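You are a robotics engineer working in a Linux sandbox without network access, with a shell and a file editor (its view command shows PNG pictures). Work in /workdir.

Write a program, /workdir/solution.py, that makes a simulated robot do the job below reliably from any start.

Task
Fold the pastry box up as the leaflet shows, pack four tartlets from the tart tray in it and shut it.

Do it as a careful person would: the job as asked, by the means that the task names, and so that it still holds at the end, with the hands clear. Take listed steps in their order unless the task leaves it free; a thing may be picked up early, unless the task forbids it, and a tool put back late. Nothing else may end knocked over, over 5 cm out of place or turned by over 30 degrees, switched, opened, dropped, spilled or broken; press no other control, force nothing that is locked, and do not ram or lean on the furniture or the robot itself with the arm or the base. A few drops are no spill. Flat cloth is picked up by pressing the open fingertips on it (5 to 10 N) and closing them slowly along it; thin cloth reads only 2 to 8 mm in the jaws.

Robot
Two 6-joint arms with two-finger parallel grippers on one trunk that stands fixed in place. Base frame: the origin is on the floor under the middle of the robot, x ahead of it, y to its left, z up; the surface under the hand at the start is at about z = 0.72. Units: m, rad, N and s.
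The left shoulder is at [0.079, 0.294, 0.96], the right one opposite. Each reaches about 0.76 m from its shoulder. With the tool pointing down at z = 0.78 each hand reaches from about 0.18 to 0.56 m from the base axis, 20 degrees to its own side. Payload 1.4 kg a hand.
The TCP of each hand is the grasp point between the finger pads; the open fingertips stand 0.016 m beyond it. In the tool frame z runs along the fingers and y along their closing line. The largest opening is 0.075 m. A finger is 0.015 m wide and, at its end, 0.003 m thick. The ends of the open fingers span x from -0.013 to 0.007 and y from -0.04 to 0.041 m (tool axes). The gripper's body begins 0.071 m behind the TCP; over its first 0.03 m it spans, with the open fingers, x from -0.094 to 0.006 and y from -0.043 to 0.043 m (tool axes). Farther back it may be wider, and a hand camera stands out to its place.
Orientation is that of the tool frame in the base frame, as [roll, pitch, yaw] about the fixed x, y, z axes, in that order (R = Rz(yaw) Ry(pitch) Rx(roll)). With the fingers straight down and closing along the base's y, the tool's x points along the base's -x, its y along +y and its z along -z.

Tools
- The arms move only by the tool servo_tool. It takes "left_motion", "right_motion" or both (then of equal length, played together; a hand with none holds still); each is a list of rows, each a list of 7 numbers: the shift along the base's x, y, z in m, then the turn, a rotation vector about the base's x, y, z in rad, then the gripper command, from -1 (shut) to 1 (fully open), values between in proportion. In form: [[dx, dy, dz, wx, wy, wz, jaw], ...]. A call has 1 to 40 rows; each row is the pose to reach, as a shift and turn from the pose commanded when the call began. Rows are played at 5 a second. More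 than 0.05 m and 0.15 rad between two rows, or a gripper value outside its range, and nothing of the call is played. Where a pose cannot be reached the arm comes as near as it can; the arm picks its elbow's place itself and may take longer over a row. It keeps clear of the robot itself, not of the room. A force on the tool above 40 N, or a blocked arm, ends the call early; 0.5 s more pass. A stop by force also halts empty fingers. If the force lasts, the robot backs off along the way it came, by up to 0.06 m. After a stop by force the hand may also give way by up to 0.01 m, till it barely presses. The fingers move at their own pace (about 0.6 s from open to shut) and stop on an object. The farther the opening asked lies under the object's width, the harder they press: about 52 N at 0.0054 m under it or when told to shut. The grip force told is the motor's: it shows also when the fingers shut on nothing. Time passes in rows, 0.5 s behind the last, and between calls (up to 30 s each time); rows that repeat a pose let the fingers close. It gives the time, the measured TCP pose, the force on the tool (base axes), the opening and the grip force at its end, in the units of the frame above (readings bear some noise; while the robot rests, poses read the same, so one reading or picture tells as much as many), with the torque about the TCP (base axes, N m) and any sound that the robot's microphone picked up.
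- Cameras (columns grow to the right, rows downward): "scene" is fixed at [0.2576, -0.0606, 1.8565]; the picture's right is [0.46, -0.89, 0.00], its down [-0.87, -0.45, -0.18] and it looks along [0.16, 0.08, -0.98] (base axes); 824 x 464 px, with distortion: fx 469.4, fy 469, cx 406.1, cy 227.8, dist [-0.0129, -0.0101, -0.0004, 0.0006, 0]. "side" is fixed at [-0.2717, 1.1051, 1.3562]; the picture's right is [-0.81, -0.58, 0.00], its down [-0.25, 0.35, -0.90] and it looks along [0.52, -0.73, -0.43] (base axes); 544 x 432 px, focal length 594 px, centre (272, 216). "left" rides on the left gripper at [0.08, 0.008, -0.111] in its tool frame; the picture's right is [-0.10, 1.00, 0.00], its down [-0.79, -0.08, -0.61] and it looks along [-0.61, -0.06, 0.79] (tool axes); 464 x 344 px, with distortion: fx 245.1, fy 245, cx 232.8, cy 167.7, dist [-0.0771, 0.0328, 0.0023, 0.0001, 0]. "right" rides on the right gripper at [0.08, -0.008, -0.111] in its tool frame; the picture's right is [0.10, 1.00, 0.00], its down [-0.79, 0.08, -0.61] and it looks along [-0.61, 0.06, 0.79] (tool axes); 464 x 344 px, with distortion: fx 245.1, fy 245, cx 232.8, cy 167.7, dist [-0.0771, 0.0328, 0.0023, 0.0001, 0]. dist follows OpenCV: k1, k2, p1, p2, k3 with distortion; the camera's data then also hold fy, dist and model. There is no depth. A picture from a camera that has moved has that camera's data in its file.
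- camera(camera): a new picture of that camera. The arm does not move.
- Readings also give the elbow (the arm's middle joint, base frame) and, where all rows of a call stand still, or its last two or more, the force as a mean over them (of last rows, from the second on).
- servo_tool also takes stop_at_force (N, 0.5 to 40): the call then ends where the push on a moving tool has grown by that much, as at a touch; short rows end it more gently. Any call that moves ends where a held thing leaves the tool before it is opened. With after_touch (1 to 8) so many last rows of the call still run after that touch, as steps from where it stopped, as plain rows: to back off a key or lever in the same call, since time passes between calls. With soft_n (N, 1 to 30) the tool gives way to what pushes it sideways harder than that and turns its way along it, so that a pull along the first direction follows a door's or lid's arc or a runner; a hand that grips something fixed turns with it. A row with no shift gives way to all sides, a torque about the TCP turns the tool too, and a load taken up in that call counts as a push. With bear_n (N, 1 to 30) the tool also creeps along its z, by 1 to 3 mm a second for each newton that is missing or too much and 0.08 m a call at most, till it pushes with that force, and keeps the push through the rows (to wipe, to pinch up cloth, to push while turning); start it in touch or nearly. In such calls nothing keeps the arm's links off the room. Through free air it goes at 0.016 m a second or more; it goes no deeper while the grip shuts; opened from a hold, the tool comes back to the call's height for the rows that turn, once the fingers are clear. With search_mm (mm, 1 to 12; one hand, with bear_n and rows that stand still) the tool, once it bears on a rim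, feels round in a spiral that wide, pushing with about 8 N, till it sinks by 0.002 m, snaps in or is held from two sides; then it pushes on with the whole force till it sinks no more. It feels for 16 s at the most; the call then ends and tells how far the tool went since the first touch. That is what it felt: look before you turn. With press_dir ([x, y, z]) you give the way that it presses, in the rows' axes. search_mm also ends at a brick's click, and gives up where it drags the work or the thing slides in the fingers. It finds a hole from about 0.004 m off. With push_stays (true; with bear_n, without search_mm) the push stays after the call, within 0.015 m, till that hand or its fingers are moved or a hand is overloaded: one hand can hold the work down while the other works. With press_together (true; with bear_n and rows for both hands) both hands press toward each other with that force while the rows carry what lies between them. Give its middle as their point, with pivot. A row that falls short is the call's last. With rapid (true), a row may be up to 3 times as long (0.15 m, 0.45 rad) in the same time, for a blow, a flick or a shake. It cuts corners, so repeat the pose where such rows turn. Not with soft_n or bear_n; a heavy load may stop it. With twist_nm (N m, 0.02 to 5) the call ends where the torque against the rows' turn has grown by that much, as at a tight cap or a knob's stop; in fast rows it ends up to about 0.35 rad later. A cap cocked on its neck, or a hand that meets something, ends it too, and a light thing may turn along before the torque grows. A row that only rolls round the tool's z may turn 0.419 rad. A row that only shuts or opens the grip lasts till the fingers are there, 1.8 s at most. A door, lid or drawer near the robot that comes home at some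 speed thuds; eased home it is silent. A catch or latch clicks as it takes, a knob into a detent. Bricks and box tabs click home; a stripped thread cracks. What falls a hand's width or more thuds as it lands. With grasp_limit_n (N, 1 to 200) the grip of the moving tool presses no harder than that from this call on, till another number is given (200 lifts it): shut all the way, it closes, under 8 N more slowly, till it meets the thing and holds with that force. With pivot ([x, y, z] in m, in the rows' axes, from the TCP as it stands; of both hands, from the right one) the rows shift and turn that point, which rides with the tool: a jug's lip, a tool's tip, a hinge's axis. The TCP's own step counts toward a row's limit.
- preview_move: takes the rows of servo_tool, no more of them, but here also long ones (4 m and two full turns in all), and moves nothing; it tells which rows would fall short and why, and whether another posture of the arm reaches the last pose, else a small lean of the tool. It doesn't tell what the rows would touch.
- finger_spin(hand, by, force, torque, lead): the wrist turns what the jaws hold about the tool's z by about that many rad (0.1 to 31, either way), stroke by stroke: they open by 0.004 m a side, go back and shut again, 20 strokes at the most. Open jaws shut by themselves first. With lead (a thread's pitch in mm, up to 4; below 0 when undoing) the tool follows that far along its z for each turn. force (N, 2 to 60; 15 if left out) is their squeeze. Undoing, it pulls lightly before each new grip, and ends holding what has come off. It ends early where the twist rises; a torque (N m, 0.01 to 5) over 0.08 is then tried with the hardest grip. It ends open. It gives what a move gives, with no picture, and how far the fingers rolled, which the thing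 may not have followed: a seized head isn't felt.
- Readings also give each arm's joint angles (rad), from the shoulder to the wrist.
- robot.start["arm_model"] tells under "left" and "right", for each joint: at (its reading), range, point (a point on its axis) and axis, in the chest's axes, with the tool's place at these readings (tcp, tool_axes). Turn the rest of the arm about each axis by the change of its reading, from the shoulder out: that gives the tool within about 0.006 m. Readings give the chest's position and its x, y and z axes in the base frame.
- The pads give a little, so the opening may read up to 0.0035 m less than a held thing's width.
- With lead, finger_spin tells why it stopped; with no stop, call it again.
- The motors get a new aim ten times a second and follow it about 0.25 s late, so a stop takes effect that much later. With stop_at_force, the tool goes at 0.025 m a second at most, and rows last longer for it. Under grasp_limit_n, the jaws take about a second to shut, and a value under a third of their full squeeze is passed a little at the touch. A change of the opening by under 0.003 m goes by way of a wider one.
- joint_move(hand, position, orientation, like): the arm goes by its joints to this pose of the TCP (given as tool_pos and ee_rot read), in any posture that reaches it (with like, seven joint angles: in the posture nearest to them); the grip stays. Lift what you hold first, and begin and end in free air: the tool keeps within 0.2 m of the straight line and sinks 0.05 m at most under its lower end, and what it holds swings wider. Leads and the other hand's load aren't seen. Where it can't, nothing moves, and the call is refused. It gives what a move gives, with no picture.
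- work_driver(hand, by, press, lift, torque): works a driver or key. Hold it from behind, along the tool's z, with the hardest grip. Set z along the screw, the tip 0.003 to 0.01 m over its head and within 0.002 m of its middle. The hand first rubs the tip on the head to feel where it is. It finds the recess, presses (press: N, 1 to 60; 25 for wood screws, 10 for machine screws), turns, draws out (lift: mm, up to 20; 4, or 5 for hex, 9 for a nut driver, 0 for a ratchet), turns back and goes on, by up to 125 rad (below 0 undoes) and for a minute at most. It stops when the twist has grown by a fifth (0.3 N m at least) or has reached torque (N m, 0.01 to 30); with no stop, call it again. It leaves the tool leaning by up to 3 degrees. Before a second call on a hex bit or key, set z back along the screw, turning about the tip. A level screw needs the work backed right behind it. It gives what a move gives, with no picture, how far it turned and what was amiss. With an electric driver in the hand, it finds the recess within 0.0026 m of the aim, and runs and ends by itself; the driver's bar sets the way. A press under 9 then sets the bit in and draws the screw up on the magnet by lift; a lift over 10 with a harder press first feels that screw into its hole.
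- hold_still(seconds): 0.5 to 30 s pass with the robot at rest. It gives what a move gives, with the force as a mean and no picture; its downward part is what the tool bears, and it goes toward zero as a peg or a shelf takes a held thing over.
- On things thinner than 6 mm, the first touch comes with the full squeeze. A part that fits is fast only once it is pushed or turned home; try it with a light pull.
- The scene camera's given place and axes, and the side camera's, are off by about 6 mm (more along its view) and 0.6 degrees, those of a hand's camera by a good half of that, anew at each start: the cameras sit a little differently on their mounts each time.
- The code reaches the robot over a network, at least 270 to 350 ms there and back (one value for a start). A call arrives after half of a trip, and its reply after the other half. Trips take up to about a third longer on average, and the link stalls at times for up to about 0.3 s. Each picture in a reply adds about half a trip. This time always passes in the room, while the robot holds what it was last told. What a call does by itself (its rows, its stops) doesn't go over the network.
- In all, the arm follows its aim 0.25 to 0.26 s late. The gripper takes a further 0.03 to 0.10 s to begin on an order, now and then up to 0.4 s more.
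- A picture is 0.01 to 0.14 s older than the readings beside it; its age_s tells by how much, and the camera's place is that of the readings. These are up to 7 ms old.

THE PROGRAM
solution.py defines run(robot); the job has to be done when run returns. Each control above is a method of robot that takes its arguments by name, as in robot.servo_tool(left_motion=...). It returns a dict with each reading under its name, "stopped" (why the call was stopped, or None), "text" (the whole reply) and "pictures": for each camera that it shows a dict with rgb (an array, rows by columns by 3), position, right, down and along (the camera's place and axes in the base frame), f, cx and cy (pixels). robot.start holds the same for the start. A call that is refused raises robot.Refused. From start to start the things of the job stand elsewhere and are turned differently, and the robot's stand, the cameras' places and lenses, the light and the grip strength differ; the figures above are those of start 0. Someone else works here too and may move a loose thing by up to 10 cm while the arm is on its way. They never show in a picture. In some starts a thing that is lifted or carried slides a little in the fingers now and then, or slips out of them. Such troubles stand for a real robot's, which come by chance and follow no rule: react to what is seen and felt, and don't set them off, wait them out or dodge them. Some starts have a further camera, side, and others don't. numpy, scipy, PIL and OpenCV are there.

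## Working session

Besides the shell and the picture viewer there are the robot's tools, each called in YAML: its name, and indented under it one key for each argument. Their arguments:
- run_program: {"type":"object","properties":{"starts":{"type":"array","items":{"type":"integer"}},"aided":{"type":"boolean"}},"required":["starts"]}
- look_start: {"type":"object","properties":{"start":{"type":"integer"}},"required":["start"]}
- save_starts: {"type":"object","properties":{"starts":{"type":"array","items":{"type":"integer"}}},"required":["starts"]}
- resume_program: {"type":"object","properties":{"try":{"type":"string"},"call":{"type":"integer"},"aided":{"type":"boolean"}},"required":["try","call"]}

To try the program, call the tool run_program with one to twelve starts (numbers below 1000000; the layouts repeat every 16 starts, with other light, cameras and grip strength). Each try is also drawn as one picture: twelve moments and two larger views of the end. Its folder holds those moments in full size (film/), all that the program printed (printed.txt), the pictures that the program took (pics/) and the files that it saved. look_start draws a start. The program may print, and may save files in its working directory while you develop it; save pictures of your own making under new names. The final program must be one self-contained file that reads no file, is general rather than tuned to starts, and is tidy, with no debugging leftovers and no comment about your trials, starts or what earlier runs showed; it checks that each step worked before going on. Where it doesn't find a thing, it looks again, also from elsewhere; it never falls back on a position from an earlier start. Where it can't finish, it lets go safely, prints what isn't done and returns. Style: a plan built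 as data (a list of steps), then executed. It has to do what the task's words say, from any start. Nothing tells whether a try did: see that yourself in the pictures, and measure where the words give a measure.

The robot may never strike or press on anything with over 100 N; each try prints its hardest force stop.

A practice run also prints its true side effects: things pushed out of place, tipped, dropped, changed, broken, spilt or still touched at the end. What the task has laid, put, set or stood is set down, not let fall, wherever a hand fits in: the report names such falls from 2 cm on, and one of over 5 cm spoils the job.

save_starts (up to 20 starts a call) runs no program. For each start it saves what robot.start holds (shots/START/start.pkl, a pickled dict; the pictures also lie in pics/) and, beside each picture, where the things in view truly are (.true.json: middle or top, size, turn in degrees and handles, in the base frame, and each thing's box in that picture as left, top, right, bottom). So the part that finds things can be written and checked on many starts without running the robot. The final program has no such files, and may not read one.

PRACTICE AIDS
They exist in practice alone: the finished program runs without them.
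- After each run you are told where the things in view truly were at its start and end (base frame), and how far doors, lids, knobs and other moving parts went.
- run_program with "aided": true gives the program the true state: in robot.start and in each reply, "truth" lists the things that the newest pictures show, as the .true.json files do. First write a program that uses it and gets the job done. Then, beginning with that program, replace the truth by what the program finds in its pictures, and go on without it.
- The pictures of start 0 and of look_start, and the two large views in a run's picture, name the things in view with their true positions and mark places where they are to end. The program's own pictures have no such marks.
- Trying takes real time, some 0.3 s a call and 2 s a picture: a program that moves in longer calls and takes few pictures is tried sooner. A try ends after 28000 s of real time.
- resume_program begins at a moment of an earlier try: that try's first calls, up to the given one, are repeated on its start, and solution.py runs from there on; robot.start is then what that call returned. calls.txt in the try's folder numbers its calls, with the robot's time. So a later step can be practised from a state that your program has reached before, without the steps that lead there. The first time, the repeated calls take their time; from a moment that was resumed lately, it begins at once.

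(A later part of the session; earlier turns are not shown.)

```bash
cd /workdir && ls && wc -l *.py && cat core.py
```

```text
__pycache__
col.npy
core.py
dev.py
dv.py
fits.py
lib.py
mock.py
mont.py
pics
runs
shots
show.py
sol_keep.py
solution.py
start0
steps.py
t2.py
t3.py
t4.py
t_cal.py
t_col.py
t_ekf.py
t_stiff.py
t_tip.py
v
vis.py
  591 core.py
  142 dev.py
   13 dv.py
   10 fits.py
   97 lib.py
   49 mock.py
   14 mont.py
   18 show.py
   12 sol_keep.py
   10 solution.py
  261 steps.py
   10 t2.py
   12 t3.py
   18 t4.py
   42 t_cal.py
   60 t_col.py
   15 t_ekf.py
   16 t_stiff.py
   30 t_tip.py
  124 vis.py
 1544 total
import copy
import itertools
from collections import namedtuple

import cv2
import numpy as np
from scipy.spatial.transform import Rotation

# Lengths are in mm and angles in degrees, except in the joint model and in the robot's calls.
TABLE = 720.0
CARD = 3.0
HANDS = ("left", "right")


class Failed(Exception):
    """A step could not be done."""


# ------------------------------------------------------------------ poses (4 x 4 matrices)

def shift(x=0.0, y=0.0, z=0.0):
    T = np.eye(4)
    T[:3, 3] = x, y, z
    return T


def turn(x=0.0, y=0.0, z=0.0):
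    """The turn by a rotation vector."""
    T = np.eye(4)
    T[:3, :3] = cv2.Rodrigues(np.radians([x, y, z]).astype(float))[0]
    return T


def inverse(T):
    return np.linalg.inv(T)


def apply(T, points):
    return np.asarray(points, float) @ T[:3, :3].T + T[:3, 3]


def turn_between(A, B):
    """The rotation vector that takes A's axes to B's."""
    return np.degrees(Rotation.from_matrix(B[:3, :3] @ A[:3, :3].T).as_rotvec())


def between(A, B, part):
    T = turn(*part * turn_between(A, B)) @ A
    T[:3, 3] = A[:3, 3] + part * (B[:3, 3] - A[:3, 3])
    return T


def unit(v):
    return v / (np.linalg.norm(v, axis=-1, keepdims=True) + 1e-12)


def sin(a):
    return np.sin(np.radians(a))


def cos(a):
    return np.cos(np.radians(a))


# ------------------------------------------------------------------ the arms

JOINT_LOW = np.degrees([-2.583, -1.536, 0.035, -1.536, 0.035, -2.059])
JOINT_HIGH = np.degrees([3.019, 2.059, 3.054, 1.536, 3.107, 2.059])
STIFFNESS = np.array([80, 80, 80, 10, 10, 10.0])  # N m / rad
FLANGE = np.array([44.0, 0.0, 166.3])
UPPER_ARM, FOREARM, WRIST = 264.0, 252.2, 74.0


def shoulder(hand):
    return np.array([60.0, 300.0 if hand == "left" else -300.0, 960.0])


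def joints(hand, T):
    """The joint angles for a tool pose, and how far the arm is stretched."""
    w = apply(T, -FLANGE) - shoulder(hand)
    azimuth = np.degrees(np.arctan2(w[1], w[0]))
    Q = turn(z=-azimuth) @ T
    out = np.degrees(np.arctan2(Q[0, 2], -Q[2, 2]))
    side = np.degrees(np.arcsin(np.clip(Q[1, 2], -1, 1)))
    r, v = np.hypot(w[0], w[1]) - 20 - WRIST * sin(out), w[2] + WRIST * cos(out)
    stretch = np.hypot(r, v)
    bend = np.degrees(np.arccos(np.clip(
        (stretch ** 2 - UPPER_ARM ** 2 - FOREARM ** 2) / (2 * UPPER_ARM * FOREARM), -1, 1)))
    lift = np.degrees(np.arctan2(r, v) - np.arctan2(FOREARM * sin(bend), UPPER_ARM + FOREARM * cos(bend)))
    elbow = bend + 13.76
    M = (turn(y=-out) @ turn(x=side) @ turn(y=180)).T[:3, :3] @ Q[:3, :3]
    roll = np.degrees(np.arctan2(M[1, 0], M[0, 0]))
    return np.array([azimuth, lift, elbow, 180 - lift - elbow - out, 90 + side, roll]), stretch


def links(hand, q):
    """The frames of the upper arm, forearm, wrist, hand and tool."""
    upper = shift(*shoulder(hand)) @ turn(z=q[0]) @ shift(20) @ turn(y=q[1])
    fore = upper @ shift(z=UPPER_ARM) @ turn(y=q[2] - 90)
    wrist = fore @ shift(245, 0, 60) @ turn(y=q[3] - 90)
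    palm = wrist @ shift(z=-WRIST) @ turn(x=q[4] - 90)
    return upper, fore, wrist, palm, palm @ turn(y=180) @ turn(z=q[5]) @ shift(*FLANGE)


def margin(hand, T):
    """How far a pose lies within the arm's range: below 0 it is out of reach."""
    q, stretch = joints(hand, T)
    return min((q - JOINT_LOW).min() - 2, (JOINT_HIGH - q).min() - 2, (508 - stretch) / 2)


LIMBS = [  # link, two points on it, the radius at each
    (1, (30, 0, 50), (225, 0, 62), 45, 30),
    (2, (-7, 0, 4), (69, 0, -72), 48, 35),
    (4, (-44, 0, -130), (-44, 0, -175), 32, 32),
    (4, (-15, 0, -101), (90, 0, -126), 8, 14),
    (4, (-86, -52, -76), (-86, 52, -76), 10, 10),
    (4, (-5, -50, -85), (-5, 50, -85), 8, 8),
    (4, (-5, -22, -10), (-40, -42, -55), 8, 8),
    (4, (-5, 22, -10), (-40, 42, -55), 8, 8),
]
RADII = np.concatenate([np.linspace(*limb[3:], 5) for limb in LIMBS])


def hull(hand, T):
    """The middles of balls that fill the forearm and the hand."""
    frames = [*links(hand, joints(hand, T)[0])[:4], T]
    return np.concatenate([apply(frames[link], np.linspace(a, b, 5)) for link, a, b, _, _ in LIMBS])


def trunk_gap(balls):
    return (np.linalg.norm(np.maximum(balls[:, ::2] - [164, 876], 0), axis=1) - RADII).min()


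def arm_gap(balls, others):
    return (np.linalg.norm(balls[:, None] - others, axis=2) - RADII[:, None] - RADII).min()


def pushing(hand, T, force, point):
    """The pose to command so that the soft arm, standing at T, exerts a force at a point of the tool."""
    q = joints(hand, T)[0]
    tips = [apply(links(hand, q + dq)[-1], point) for dq in np.r_[[np.zeros(6)], 0.01 * np.eye(6)]]
    torque = (tips[1:] - tips[0]) / np.radians(0.01) / 1000 @ force
    return links(hand, q + np.degrees(torque / STIFFNESS))[-1] @ inverse(links(hand, q)[-1]) @ T


def loads(hand, q):
    """The weight's torque on the shoulder, elbow and two wrist joints, each near 1 at its largest."""
    upper, fore, wrist, palm, tool = links(hand, q)
    mass = apply(tool, [-40, 0, -110])

    def lever(frame, axis, point):
        return np.cross(point - frame[:3, 3], [0, 0, -1]) @ frame[:3, axis]
    return np.array([(0.5 * lever(upper, 1, fore[:3, 3]) + 0.5 * lever(upper, 1, mass)) / 300,
                     (0.5 * lever(fore, 1, wrist[:3, 3]) + 0.5 * lever(fore, 1, mass)) / 250,
                     lever(wrist, 1, mass) / 100, lever(palm, 0, mass) / 50])


# ------------------------------------------------------------------ the blank
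# Box frame: the origin is under the middle of the bottom, y points to the lid and z up.

def mirrored(outline):
    return [(-x, y) for x, y in outline][::-1]


def symmetric(half):
    return half + mirrored(half)


SIDE = [(81.5, -83), (118.5, -83), (118.5, 83), (81.5, 83)]
FRONT_EAR = [(84.5, -83), (84.5, -130), (106, -130), (117.5, -110), (117.5, -83)]
BACK_EAR = [(84.5, 83), (117.5, 83), (117.5, 107), (106, 127), (84.5, 127)]
WING = [(76.5, 128), (88, 135), (105, 160), (105, 268), (76.5, 279)]
PANELS = {  # name: parent, a point of the crease, its axis, outline
    "base": (None, None, None, symmetric([(81.5, -86.5), (81.5, 86.5)])),
    "RS": ("base", (81.5, 0), (0, -1), SIDE),
    "LS": ("base", (-81.5, 0), (0, 1), mirrored(SIDE)),
    "RFE": ("RS", (0, -83), (-1, 0), FRONT_EAR),
    "LFE": ("LS", (0, -83), (-1, 0), mirrored(FRONT_EAR)),
    "RBE": ("RS", (0, 83), (1, 0), BACK_EAR),
    "LBE": ("LS", (0, 83), (1, 0), mirrored(BACK_EAR)),
    "FW": ("base", (0, -86.5), (-1, 0), symmetric([(82, -123.5), (82, -86.5)])),
    "WT": ("FW", (0, -123.5), (-1, 0), symmetric([(78, -130.5), (78, -123.5)])),
    "IW": ("WT", (0, -130.5), (-1, 0), symmetric([(77, -166), (78, -130.5)])),
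    "BW": ("base", (0, 86.5), (1, 0), symmetric([(81, 86.5), (81, 123.5)])),
    "LID": ("BW", (0, 123.5), (1, 0), symmetric([(76.5, 123.5), (76.5, 286)])),
    "RW": ("LID", (76.5, 0), (0, -1), WING),
    "LW": ("LID", (-76.5, 0), (0, 1), mirrored(WING)),
    "TUCK": ("LID", (0, 286), (1, 0), symmetric([(72, 286), (60, 315)])),
}
NAMES = list(PANELS)
CREASES = NAMES[1:]
OUTLINES = [np.array(PANELS[name][3], float) for name in NAMES]


def panel_frames(angles):
    """For each panel, the pose that takes its points from the flat blank to the folded one."""
    frames = [np.eye(4)]
    for name, angle in zip(CREASES, angles):
        parent, point, axis, _ = PANELS[name]
        frames.append(frames[NAMES.index(parent)] @ shift(*point, CARD / 2) @ turn(*angle * np.array(axis))
                      @ shift(-point[0], -point[1], -CARD / 2))
    return np.array(frames)


def on_panels(frames, panel, points):
    return np.einsum("nij,nj->ni", frames[panel, :3, :3], points) + frames[panel, :3, 3]


def rim_samples():
    rows = []
    for k, outline in enumerate(OUTLINES):
        for a, b in zip(outline, np.roll(outline, -1, 0)):
            count = max(1, int(np.linalg.norm(b - a) / 4))
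            rows += [[k, *(a + (b - a) * (i + 0.5) / count), 0, *unit(b - a), 0] for i in range(count)]
    rows = np.array(rows)
    return rows[:, 0].astype(int), rows[:, 1:4], rows[:, 4:7]


RIM_PANEL, RIM_POINT, RIM_ALONG = rim_samples()
RIM_OUT = np.cross(RIM_ALONG, [0, 0, 1])
FACE_POINT = 0.7 * RIM_POINT + 0.3 * np.array([[*o.mean(0), 0] for o in OUTLINES])[RIM_PANEL]


def first_hit(frames, eye, rays):
    """The distance at which each ray meets the card, and the panel that it meets (-1: none)."""
    nearest, which = np.full(len(rays), np.inf), np.full(len(rays), -1)
    for k, outline in enumerate(OUTLINES):
        e, v = apply(inverse(frames[k]), eye), rays @ frames[k, :3, :3]
        sides = np.roll(outline, -1, 0) - outline
        for z in (0, CARD):
            s = (z - e[2]) / np.where(abs(v[:, 2]) < 1e-9, 1e-9, v[:, 2])
            q = (e[:2] + s[:, None] * v[:, :2])[:, None] - outline
            hit = (q[..., 1] * sides[:, 0] >= q[..., 0] * sides[:, 1]).all(1) & (s > 0) & (s < nearest)
            nearest[hit], which[hit] = s[hit], k
    return nearest, which


# ------------------------------------------------------------------ pictures

class View:
    """A picture with its camera's data, and the tool's read pose if a hand carries the camera."""

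    def __init__(self, camera, picture, tool=None):
        self.camera, self.tool, self.rgb = camera, tool, picture["rgb"]
        self.size = np.array(self.rgb.shape[1::-1])
        self.focal = np.array([picture["f"], picture.get("fy", picture["f"])])
        self.centre = np.array([picture["cx"], picture["cy"]])
        self.dist = np.array(picture.get("dist", np.zeros(5)), float)
        self.pose = shift(*1000 * np.array(picture["position"]))
        u, _, vt = np.linalg.svd(np.array([picture["right"], picture["down"], picture["along"]]).T)
        self.pose[:3, :3] = u @ vt
        self.smooth = cv2.GaussianBlur(self.rgb.astype(np.float32), (0, 0), 0.7)
        log = np.log(self.smooth + 4)
        self.red, self.yellow = log[..., 0] - log[..., 1], log[..., 1] - log[..., 2]

    def pixels(self, points):
        """Where points, given in the camera's axes, show in the picture."""
        x, y = np.moveaxis(points[..., :2] / np.maximum(points[..., 2:], 1), -1, 0)
        k1, k2, p1, p2, k3 = self.dist
        r = np.minimum(x * x + y * y, 2.0)
        g = 1 + k1 * r + k2 * r ** 2 + k3 * r ** 3
        return np.stack([x * g + 2 * p1 * x * y + p2 * (r + 2 * x * x),
                         y * g + 2 * p2 * x * y + p1 * (r + 2 * y * y)], -1) * self.focal + self.centre

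    def shows(self, points, border=4):
        uv = self.pixels(points)
        return (uv > border).all(-1) & (uv < self.size - 1 - border).all(-1) & (points[..., 2] > 20)


def sample(image, uv):
    uv = uv.astype(np.float32)
    return cv2.remap(image, uv[..., 0], uv[..., 1], cv2.INTER_LINEAR, borderValue=0)


def card_map(view, frames):
    """+1 on card, -1 on the background, 0 where a dark hand hides it; frames are in the camera's axes."""
    points = on_panels(frames, RIM_PANEL, FACE_POINT)
    u, v = view.pixels(points[view.shows(points)]).round().astype(int).T
    red, warm, green = view.red, view.red + view.yellow, view.smooth[..., 1]
    seed = (warm[v, u] > 0.25) & (red[v, u] > 0.04) & (green[v, u] > 20)
    if seed.sum() < 10:
        return np.zeros_like(red)
    red0, warm0, green0 = (np.median(m[v[seed], u[seed]]) for m in (red, warm, green))
    card = np.clip(np.minimum.reduce([(red - red0 + 0.09) / 0.05, (warm - warm0 + 0.24) / 0.12,
                                      (red0 + 0.25 - red) / 0.07]), -1, 1)
    dark = np.clip((0.72 * green0 - green) / (0.12 * green0), 0, 1)
    return np.where(card < 0, card * (1 - dark), card).astype(np.float32)


def silhouette(view, frames):
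    """The card's outline against the background: panels, points on them, pixels and outward normals."""
    eye = np.array([inverse(F)[:3, 3] for F in frames])[RIM_PANEL]
    points = RIM_POINT.copy()
    points[:, 2] = np.where((((eye - points) * RIM_OUT).sum(1) > 0) == (eye[:, 2] > CARD / 2), 0, CARD)
    X = on_panels(frames, RIM_PANEL, points)
    along, out = (on_panels(frames, RIM_PANEL, points + d) - X for d in (RIM_ALONG, RIM_OUT))
    side = unit(np.cross(X, along))
    side *= np.sign((side * out).sum(1))[:, None]
    uv = view.pixels(X)
    normal = unit(view.pixels(X + 0.1 * along) - uv)[:, ::-1] * [1, -1]
    normal *= np.sign(((view.pixels(X + 0.1 * side) - uv) * normal).sum(1))[:, None]
    keep = np.flatnonzero(view.shows(X))
    for gap in (1.5, 4):
        keep = keep[first_hit(frames, np.zeros(3), unit(X[keep]) + side[keep] * gap / view.focal[0])[1] < 0]
    return RIM_PANEL[keep], points[keep], uv[keep], normal[keep]


def find_edges(card, uv, normal, reach):
    """The step from card to background along each normal: its pixel, whether found, whether in view."""
    steps = np.arange(-reach - 4, reach + 4.1, 0.5)
    profile = sample(card, uv[:, None] + steps[:, None] * normal[:, None])
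    total = np.c_[np.zeros(len(uv)), np.cumsum(profile, 1)]
    j = np.arange(8, len(steps) - 8)
    inner, outer = (total[:, j] - total[:, j - 8]) / 8, (total[:, j + 9] - total[:, j + 1]) / 8
    best = np.arange(len(uv)), (inner - outer - 0.3 * (steps[j] / reach) ** 2).argmax(1)
    return (uv + steps[j][best[1]][:, None] * normal, (inner[best] > 0.3) & (outer[best] < -0.3),
            abs(profile).mean(1) > 0.6)


def coarse_shift(view, card, frames, reach=80):
    """The shift in the picture that best lays the model over the card map."""
    step = 4
    u, v = np.meshgrid(*(np.arange(-reach, n + reach, step) for n in view.size))
    rays = np.c_[(np.c_[u.ravel(), v.ravel()] - view.centre) / view.focal, np.ones(u.size)]
    inside = (first_hit(frames, np.zeros(3), rays)[1] >= 0).reshape(u.shape).astype(np.float32)
    model = 2 * inside - cv2.dilate(inside, np.ones((15, 15)))
    score = cv2.matchTemplate(model, np.ascontiguousarray(card[::step, ::step]), cv2.TM_CCORR)
    return reach - step * np.array(cv2.minMaxLoc(score)[3])


def find_fingertip(view, uv, half=16, zoom=4):
    """The pixel of a dark fingertip near uv, or None if it doesn't stand out."""
    u, v = np.round(uv).astype(int)
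    grey = cv2.GaussianBlur(view.rgb[v - half:v + half, u - half:u + half].astype(np.float32).mean(2), (0, 0), 0.5)
    grey = cv2.resize(grey, None, fx=zoom, fy=zoom, interpolation=cv2.INTER_CUBIC)
    dark, light = np.percentile(grey[-6 * zoom:], 10), np.percentile(grey[:half * zoom], 40)
    if light < 1.6 * dark or np.percentile(grey[:4 * zoom], 3) < (dark + light) / 2:
        return None
    labels = cv2.connectedComponents((grey < (dark + light) / 2).astype(np.uint8))[1]
    y, x = np.nonzero(labels == np.bincount(labels[-1], minlength=2)[1:].argmax() + 1)
    top = y < y.min() + 2.5 * zoom
    return (np.array([x[top].mean(), y[top].mean()]) + 0.5) / zoom - 0.5 + [u - half, v - half]


# ------------------------------------------------------------------ what is known

class Belief:
    """A Kalman filter over the errors of arms and cameras, the box's pose and its creases' angles."""

    PARTS = {  # name: mean, standard deviation
        **{hand + " joints": ([0] * 6, [2, 1.5, 2, 2.5, 2, 2.5]) for hand in HANDS},
        **{hand + " sag": ([0.9, 1.5, 0.5, 0.3], [0.8, 0.8, 0.6, 0.5]) for hand in HANDS},
        **{hand: ([0] * 6, [2.5] * 3 + [0.35] * 3) for hand in HANDS},
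        "scene": ([0] * 6, [6, 6, 9] + [0.6] * 3),
        "play": ([0] * 6, [0.15, 0.1, 0.1, 0.2, 0.3, 0.3]),
        "box": ([0] * 3, [8, 8, 3]),
        **{name: ([0], [0.2]) for name in CREASES},
    }

    def __init__(self):
        ends = np.cumsum([len(mean) for mean, _ in self.PARTS.values()])
        self.at = {name: np.arange(end - len(part[0]), end) for (name, part), end in zip(self.PARTS.items(), ends)}
        self.x = np.concatenate([mean for mean, _ in self.PARTS.values()]).astype(float)
        self.cov = np.diag(np.concatenate([spread for _, spread in self.PARTS.values()]) ** 2)

    def __getitem__(self, name):
        return self.x[self.at[name]].squeeze()[()]

    def spread(self, name):
        return np.sqrt(np.diag(self.cov)[self.at[name]]).squeeze()[()]

    def expect(self, name, value, spread):
        """Replace what is known of a part."""
        i = self.at[name]
        self.x[i], self.cov[i], self.cov[:, i] = value, 0, 0
        self.cov[i, i] = np.square(spread)

    def loosen(self, name, spread):
        self.cov[self.at[name], self.at[name]] += np.square(spread)

    def box(self):
        x, y, yaw = self["box"]
        return shift(x, y, TABLE) @ turn(z=yaw)

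    def panels(self):
        return self.box() @ panel_frames(self.x[-len(CREASES):])

    def true(self, hand, read):
        """Where a tool truly is that reads this pose."""
        q = joints(hand, read)[0]
        error = self[hand + " joints"] + self["play"] + np.r_[0, self[hand + " sag"] * loads(hand, q), 0]
        return links(hand, q + error)[-1] @ inverse(links(hand, q)[-1]) @ read

    def read(self, hand, true):
        """What a tool reads that truly is at this pose."""
        read = true
        for _ in range(4):
            read = read @ inverse(self.true(hand, read)) @ true
        return read

    def mount(self, view):
        """The camera's pose on its tool or, for a fixed one, in the room."""
        error = self[view.camera]
        pose = view.pose if view.tool is None else inverse(view.tool) @ view.pose
        return pose @ shift(*error[:3]) @ turn(*error[3:])

    def eye(self, view):
        return self.mount(view) if view.tool is None else self.true(view.camera, view.tool) @ self.mount(view)

    def correct(self, prior, names, residuals, noise, scale):
        """One step of an iterated, robust update from the prior state; returns the covariance after it."""
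        index = np.concatenate([self.at[name] for name in names])
        e, slopes = residuals(), []
        for i in index:
            self.x[i] += 0.01
            slopes.append((residuals() - e) / 0.01)
            self.x[i] -= 0.01
        J = np.array(slopes).T
        weighted = J.T / (1 + (e / scale) ** 2) ** 2 / noise ** 2
        gain = self.cov[:, index] @ np.linalg.inv(np.eye(len(index)) + weighted @ J @ self.cov[np.ix_(index, index)])
        self.x = prior - gain @ weighted @ (e - J @ (self.x - prior)[index])
        return self.cov - gain @ weighted @ J @ self.cov[index]

    def see_fingers(self, view, opening):
        """Learn from the fingertips in a hand's picture how its camera sits."""
        tips = np.array([[5, side * (opening / 2 + 2.4), 16] for side in (-1, 1)])

        def pixels():
            return view.pixels(apply(inverse(self.mount(view)), tips))
        found = [find_fingertip(view, uv) for uv in pixels()]
        if any(uv is None for uv in found):
            return False
        prior = self.x.copy()
        for _ in range(2):
            cov = self.correct(prior, [view.camera], lambda: (pixels() - found).ravel(), 1.2, 15)
        self.cov = cov
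        return True

    def see_box(self, view, wide=False):
        """Fit the card's outline to a picture. Returns the share of it that fits; a poor fit is dropped."""
        prior, names = self.x.copy(), [view.camera, "box"] + CREASES
        if view.tool is not None:
            names += [view.camera + " joints", view.camera + " sag", "play"]

        def frames():
            return inverse(self.eye(view)) @ self.panels()
        card, share = card_map(view, frames()), 0.0
        if wide:
            panel, points, uv, _ = silhouette(view, frames())
            aim = uv + coarse_shift(view, card, frames())
            for _ in range(2 if len(uv) else 0):
                self.correct(prior, names, lambda: (view.pixels(on_panels(frames(), panel, points)) - aim).ravel(), 30, 99)
        for reach in (30, 20, 20, 12, 8, 5, 3) if wide else (20, 12, 8, 5, 3):
            panel, points, uv, normal = silhouette(view, frames())
            if len(uv) < 15:
                break
            edge, found, in_view = find_edges(card, uv, normal, reach)
            if found.sum() < 15:
                break

            def residuals():
                return ((view.pixels(on_panels(frames(), panel, points)) - edge) * normal).sum(1)[found]
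            for _ in range(2):
                cov = self.correct(prior, names, residuals, max(2.0, 0.4 * reach), max(1.2, 0.3 * reach))
        else:
            share = (abs(residuals()) < 1.5).sum() / max((in_view | found).sum(), 25)
        self.debug = dict(play=self["play"].copy(), n=len(uv), found=int(found.sum()) if len(uv) >= 15 else 0, eye=self.eye(view))
        if share < 0.5:
            self.x = prior
        else:
            self.cov = cov
            self.expect("play", *self.PARTS["play"])
            if view.tool is not None:
                self.loosen(view.camera + " joints", 0.06)
        return share


# ------------------------------------------------------------------ driving the robot

def finger(side, opening, x=0.0):
    """The end of a finger's inner face in the tool frame; side is the sign of its y."""
    return np.array([x, side * opening / 2, 16.0])


def tool(at, heading, roll=0.0, pitch=0.0, point=finger(0, 0)):
    """The tool pose that puts one of its points at a place.

    The camera's side faces the heading; the top leans by roll to the tool's +y and by pitch to the camera's side.
    """
    return shift(*at) @ turn(z=heading) @ turn(x=roll) @ turn(y=pitch) @ turn(x=180) @ shift(*-point)


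# A leg of a path ends at a pose, with an opening (None: as before) and a force exerted at a tool point.
Leg = namedtuple("Leg", "pose jaw push point", defaults=(None, (0, 0, 0), (0, 0, 16)))


class Cell:
    """The robot and what is known of the room. Poses are true ones, in the box frame."""

    def __init__(self, robot):
        self.robot, self.reply, self.belief = robot, robot.start, Belief()
        self.aim = {hand: self.reading(hand) for hand in HANDS}
        self.mounts = {hand: inverse(self.aim[hand]) @ View(hand, robot.start["pictures"][hand]).pose
                       for hand in HANDS if hand in robot.start["pictures"]}
        self.trim = {hand: np.zeros(6) for hand in HANDS}
        self.goal = {hand: None for hand in HANDS}
        self.jaw = {hand: min(75.0, self.opening(hand)) for hand in HANDS}

    def reading(self, hand):
        T = shift(*1000 * np.array(self.reply[hand + "_tool_pos"]))
        T[:3, :3] = Rotation.from_euler("xyz", self.reply[hand + "_ee_rot"]).as_matrix()
        return T

    def opening(self, hand):
        return 1000 * self.reply[hand + "_gripper_width"]

    def force(self, hand):
        return np.array(self.reply[hand + "_contact_force"]) @ self.belief.box()[:3, :3]

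    def pose(self, hand):
        return inverse(self.belief.box()) @ self.belief.true(hand, self.reading(hand))

    def command(self, hand, leg):
        box = self.belief.box()
        read = pushing(hand, self.belief.read(hand, box @ leg.pose), box[:3, :3] @ leg.push, leg.point)
        T = turn(*self.trim[hand][3:]) @ read
        T[:3, 3] = read[:3, 3] + self.trim[hand][:3]
        return T

    def move(self, speed=150, **paths):
        """Play the hands' paths together, leg by leg. Returns whether they ran to their ends."""
        options = {key: paths.pop(key) for key in list(paths) if key not in HANDS}
        rows = {hand: [] for hand in paths}
        last = {hand: (self.aim[hand], self.jaw[hand]) for hand in paths}
        for i in range(max(map(len, paths.values()))):
            ends = {}
            for hand, path in paths.items():
                leg = path[min(i, len(path) - 1)]
                leg = self.goal[hand] = Leg(*leg) if isinstance(leg, tuple) else Leg(leg)
                ends[hand] = self.command(hand, leg), last[hand][1] if leg.jaw is None else leg.jaw
            count = 1 + int(max(max(np.linalg.norm((ends[h][0] - last[h][0])[:3, 3]) * 5 / speed,
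                                    np.linalg.norm(turn_between(last[h][0], ends[h][0])) / min(8, 2 + speed / 12))
                                for h in paths))
            for hand in paths:
                (A, a), (B, b) = last[hand], ends[hand]
                rows[hand] += [(between(A, B, k / count), a + (b - a) * k / count) for k in range(1, count + 1)]
            last = ends
        for first in range(0, len(rows[hand]), 40):
            if not self.play({hand: rows[hand][first:first + 40] for hand in rows}, options):
                return False
        return True

    def play(self, rows, options):
        motions = {hand + "_motion": [[*map(float, (T - self.aim[hand])[:3, 3] / 1000),
                                       *map(float, np.radians(turn_between(self.aim[hand], T))),
                                       float(np.clip(jaw / 37.5 - 1, -1, 1))] for T, jaw in rows[hand]]
                   for hand in rows}
        self.reply = self.robot.servo_tool(**motions, **options)
        done = not self.reply["stopped"] and "out of reach" not in self.reply["text"]
        for hand in rows:
            self.aim[hand], self.jaw[hand] = rows[hand][-1]
            if not done:
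                self.aim[hand], self.trim[hand] = self.reading(hand), np.zeros(6)
        return done

    def lag(self, hand):
        """How far the tool falls short of its goal: shift and turn in the room's axes."""
        want, has = self.belief.read(hand, self.belief.box() @ self.goal[hand].pose), self.reading(hand)
        return np.r_[(want - has)[:3, 3], turn_between(has, want)]

    def settle(self, *hands, within=1.2):
        """Trim the commands of hands in free air till they are at their goals."""
        for _ in range(3):
            off = [h for h in hands if np.linalg.norm(self.lag(h)[:3]) > within or np.linalg.norm(self.lag(h)[3:]) > 1.5]
            if not off:
                return
            for hand in off:
                self.trim[hand] = np.clip(self.trim[hand] + self.lag(hand), -12, 12)
            self.move(**{hand: [self.goal[hand]] for hand in off})

    def view(self, camera):
        """A new picture; it is taken again if the hand was still on its way."""
        for again in (True, False):
            self.reply = {**self.reply, **self.robot.camera(camera=camera)}
            view = View(camera, self.reply["pictures"][camera])
            if camera in HANDS:
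                view.tool = view.pose @ inverse(self.mounts[camera])
                self.drift = np.linalg.norm((view.tool - self.reading(camera))[:3, 3])  # DEV
            if view.tool is None or not again or np.linalg.norm((view.tool - self.reading(camera))[:3, 3]) < 4:
                return view
            self.reply = self.robot.hold_still(seconds=0.5)
```

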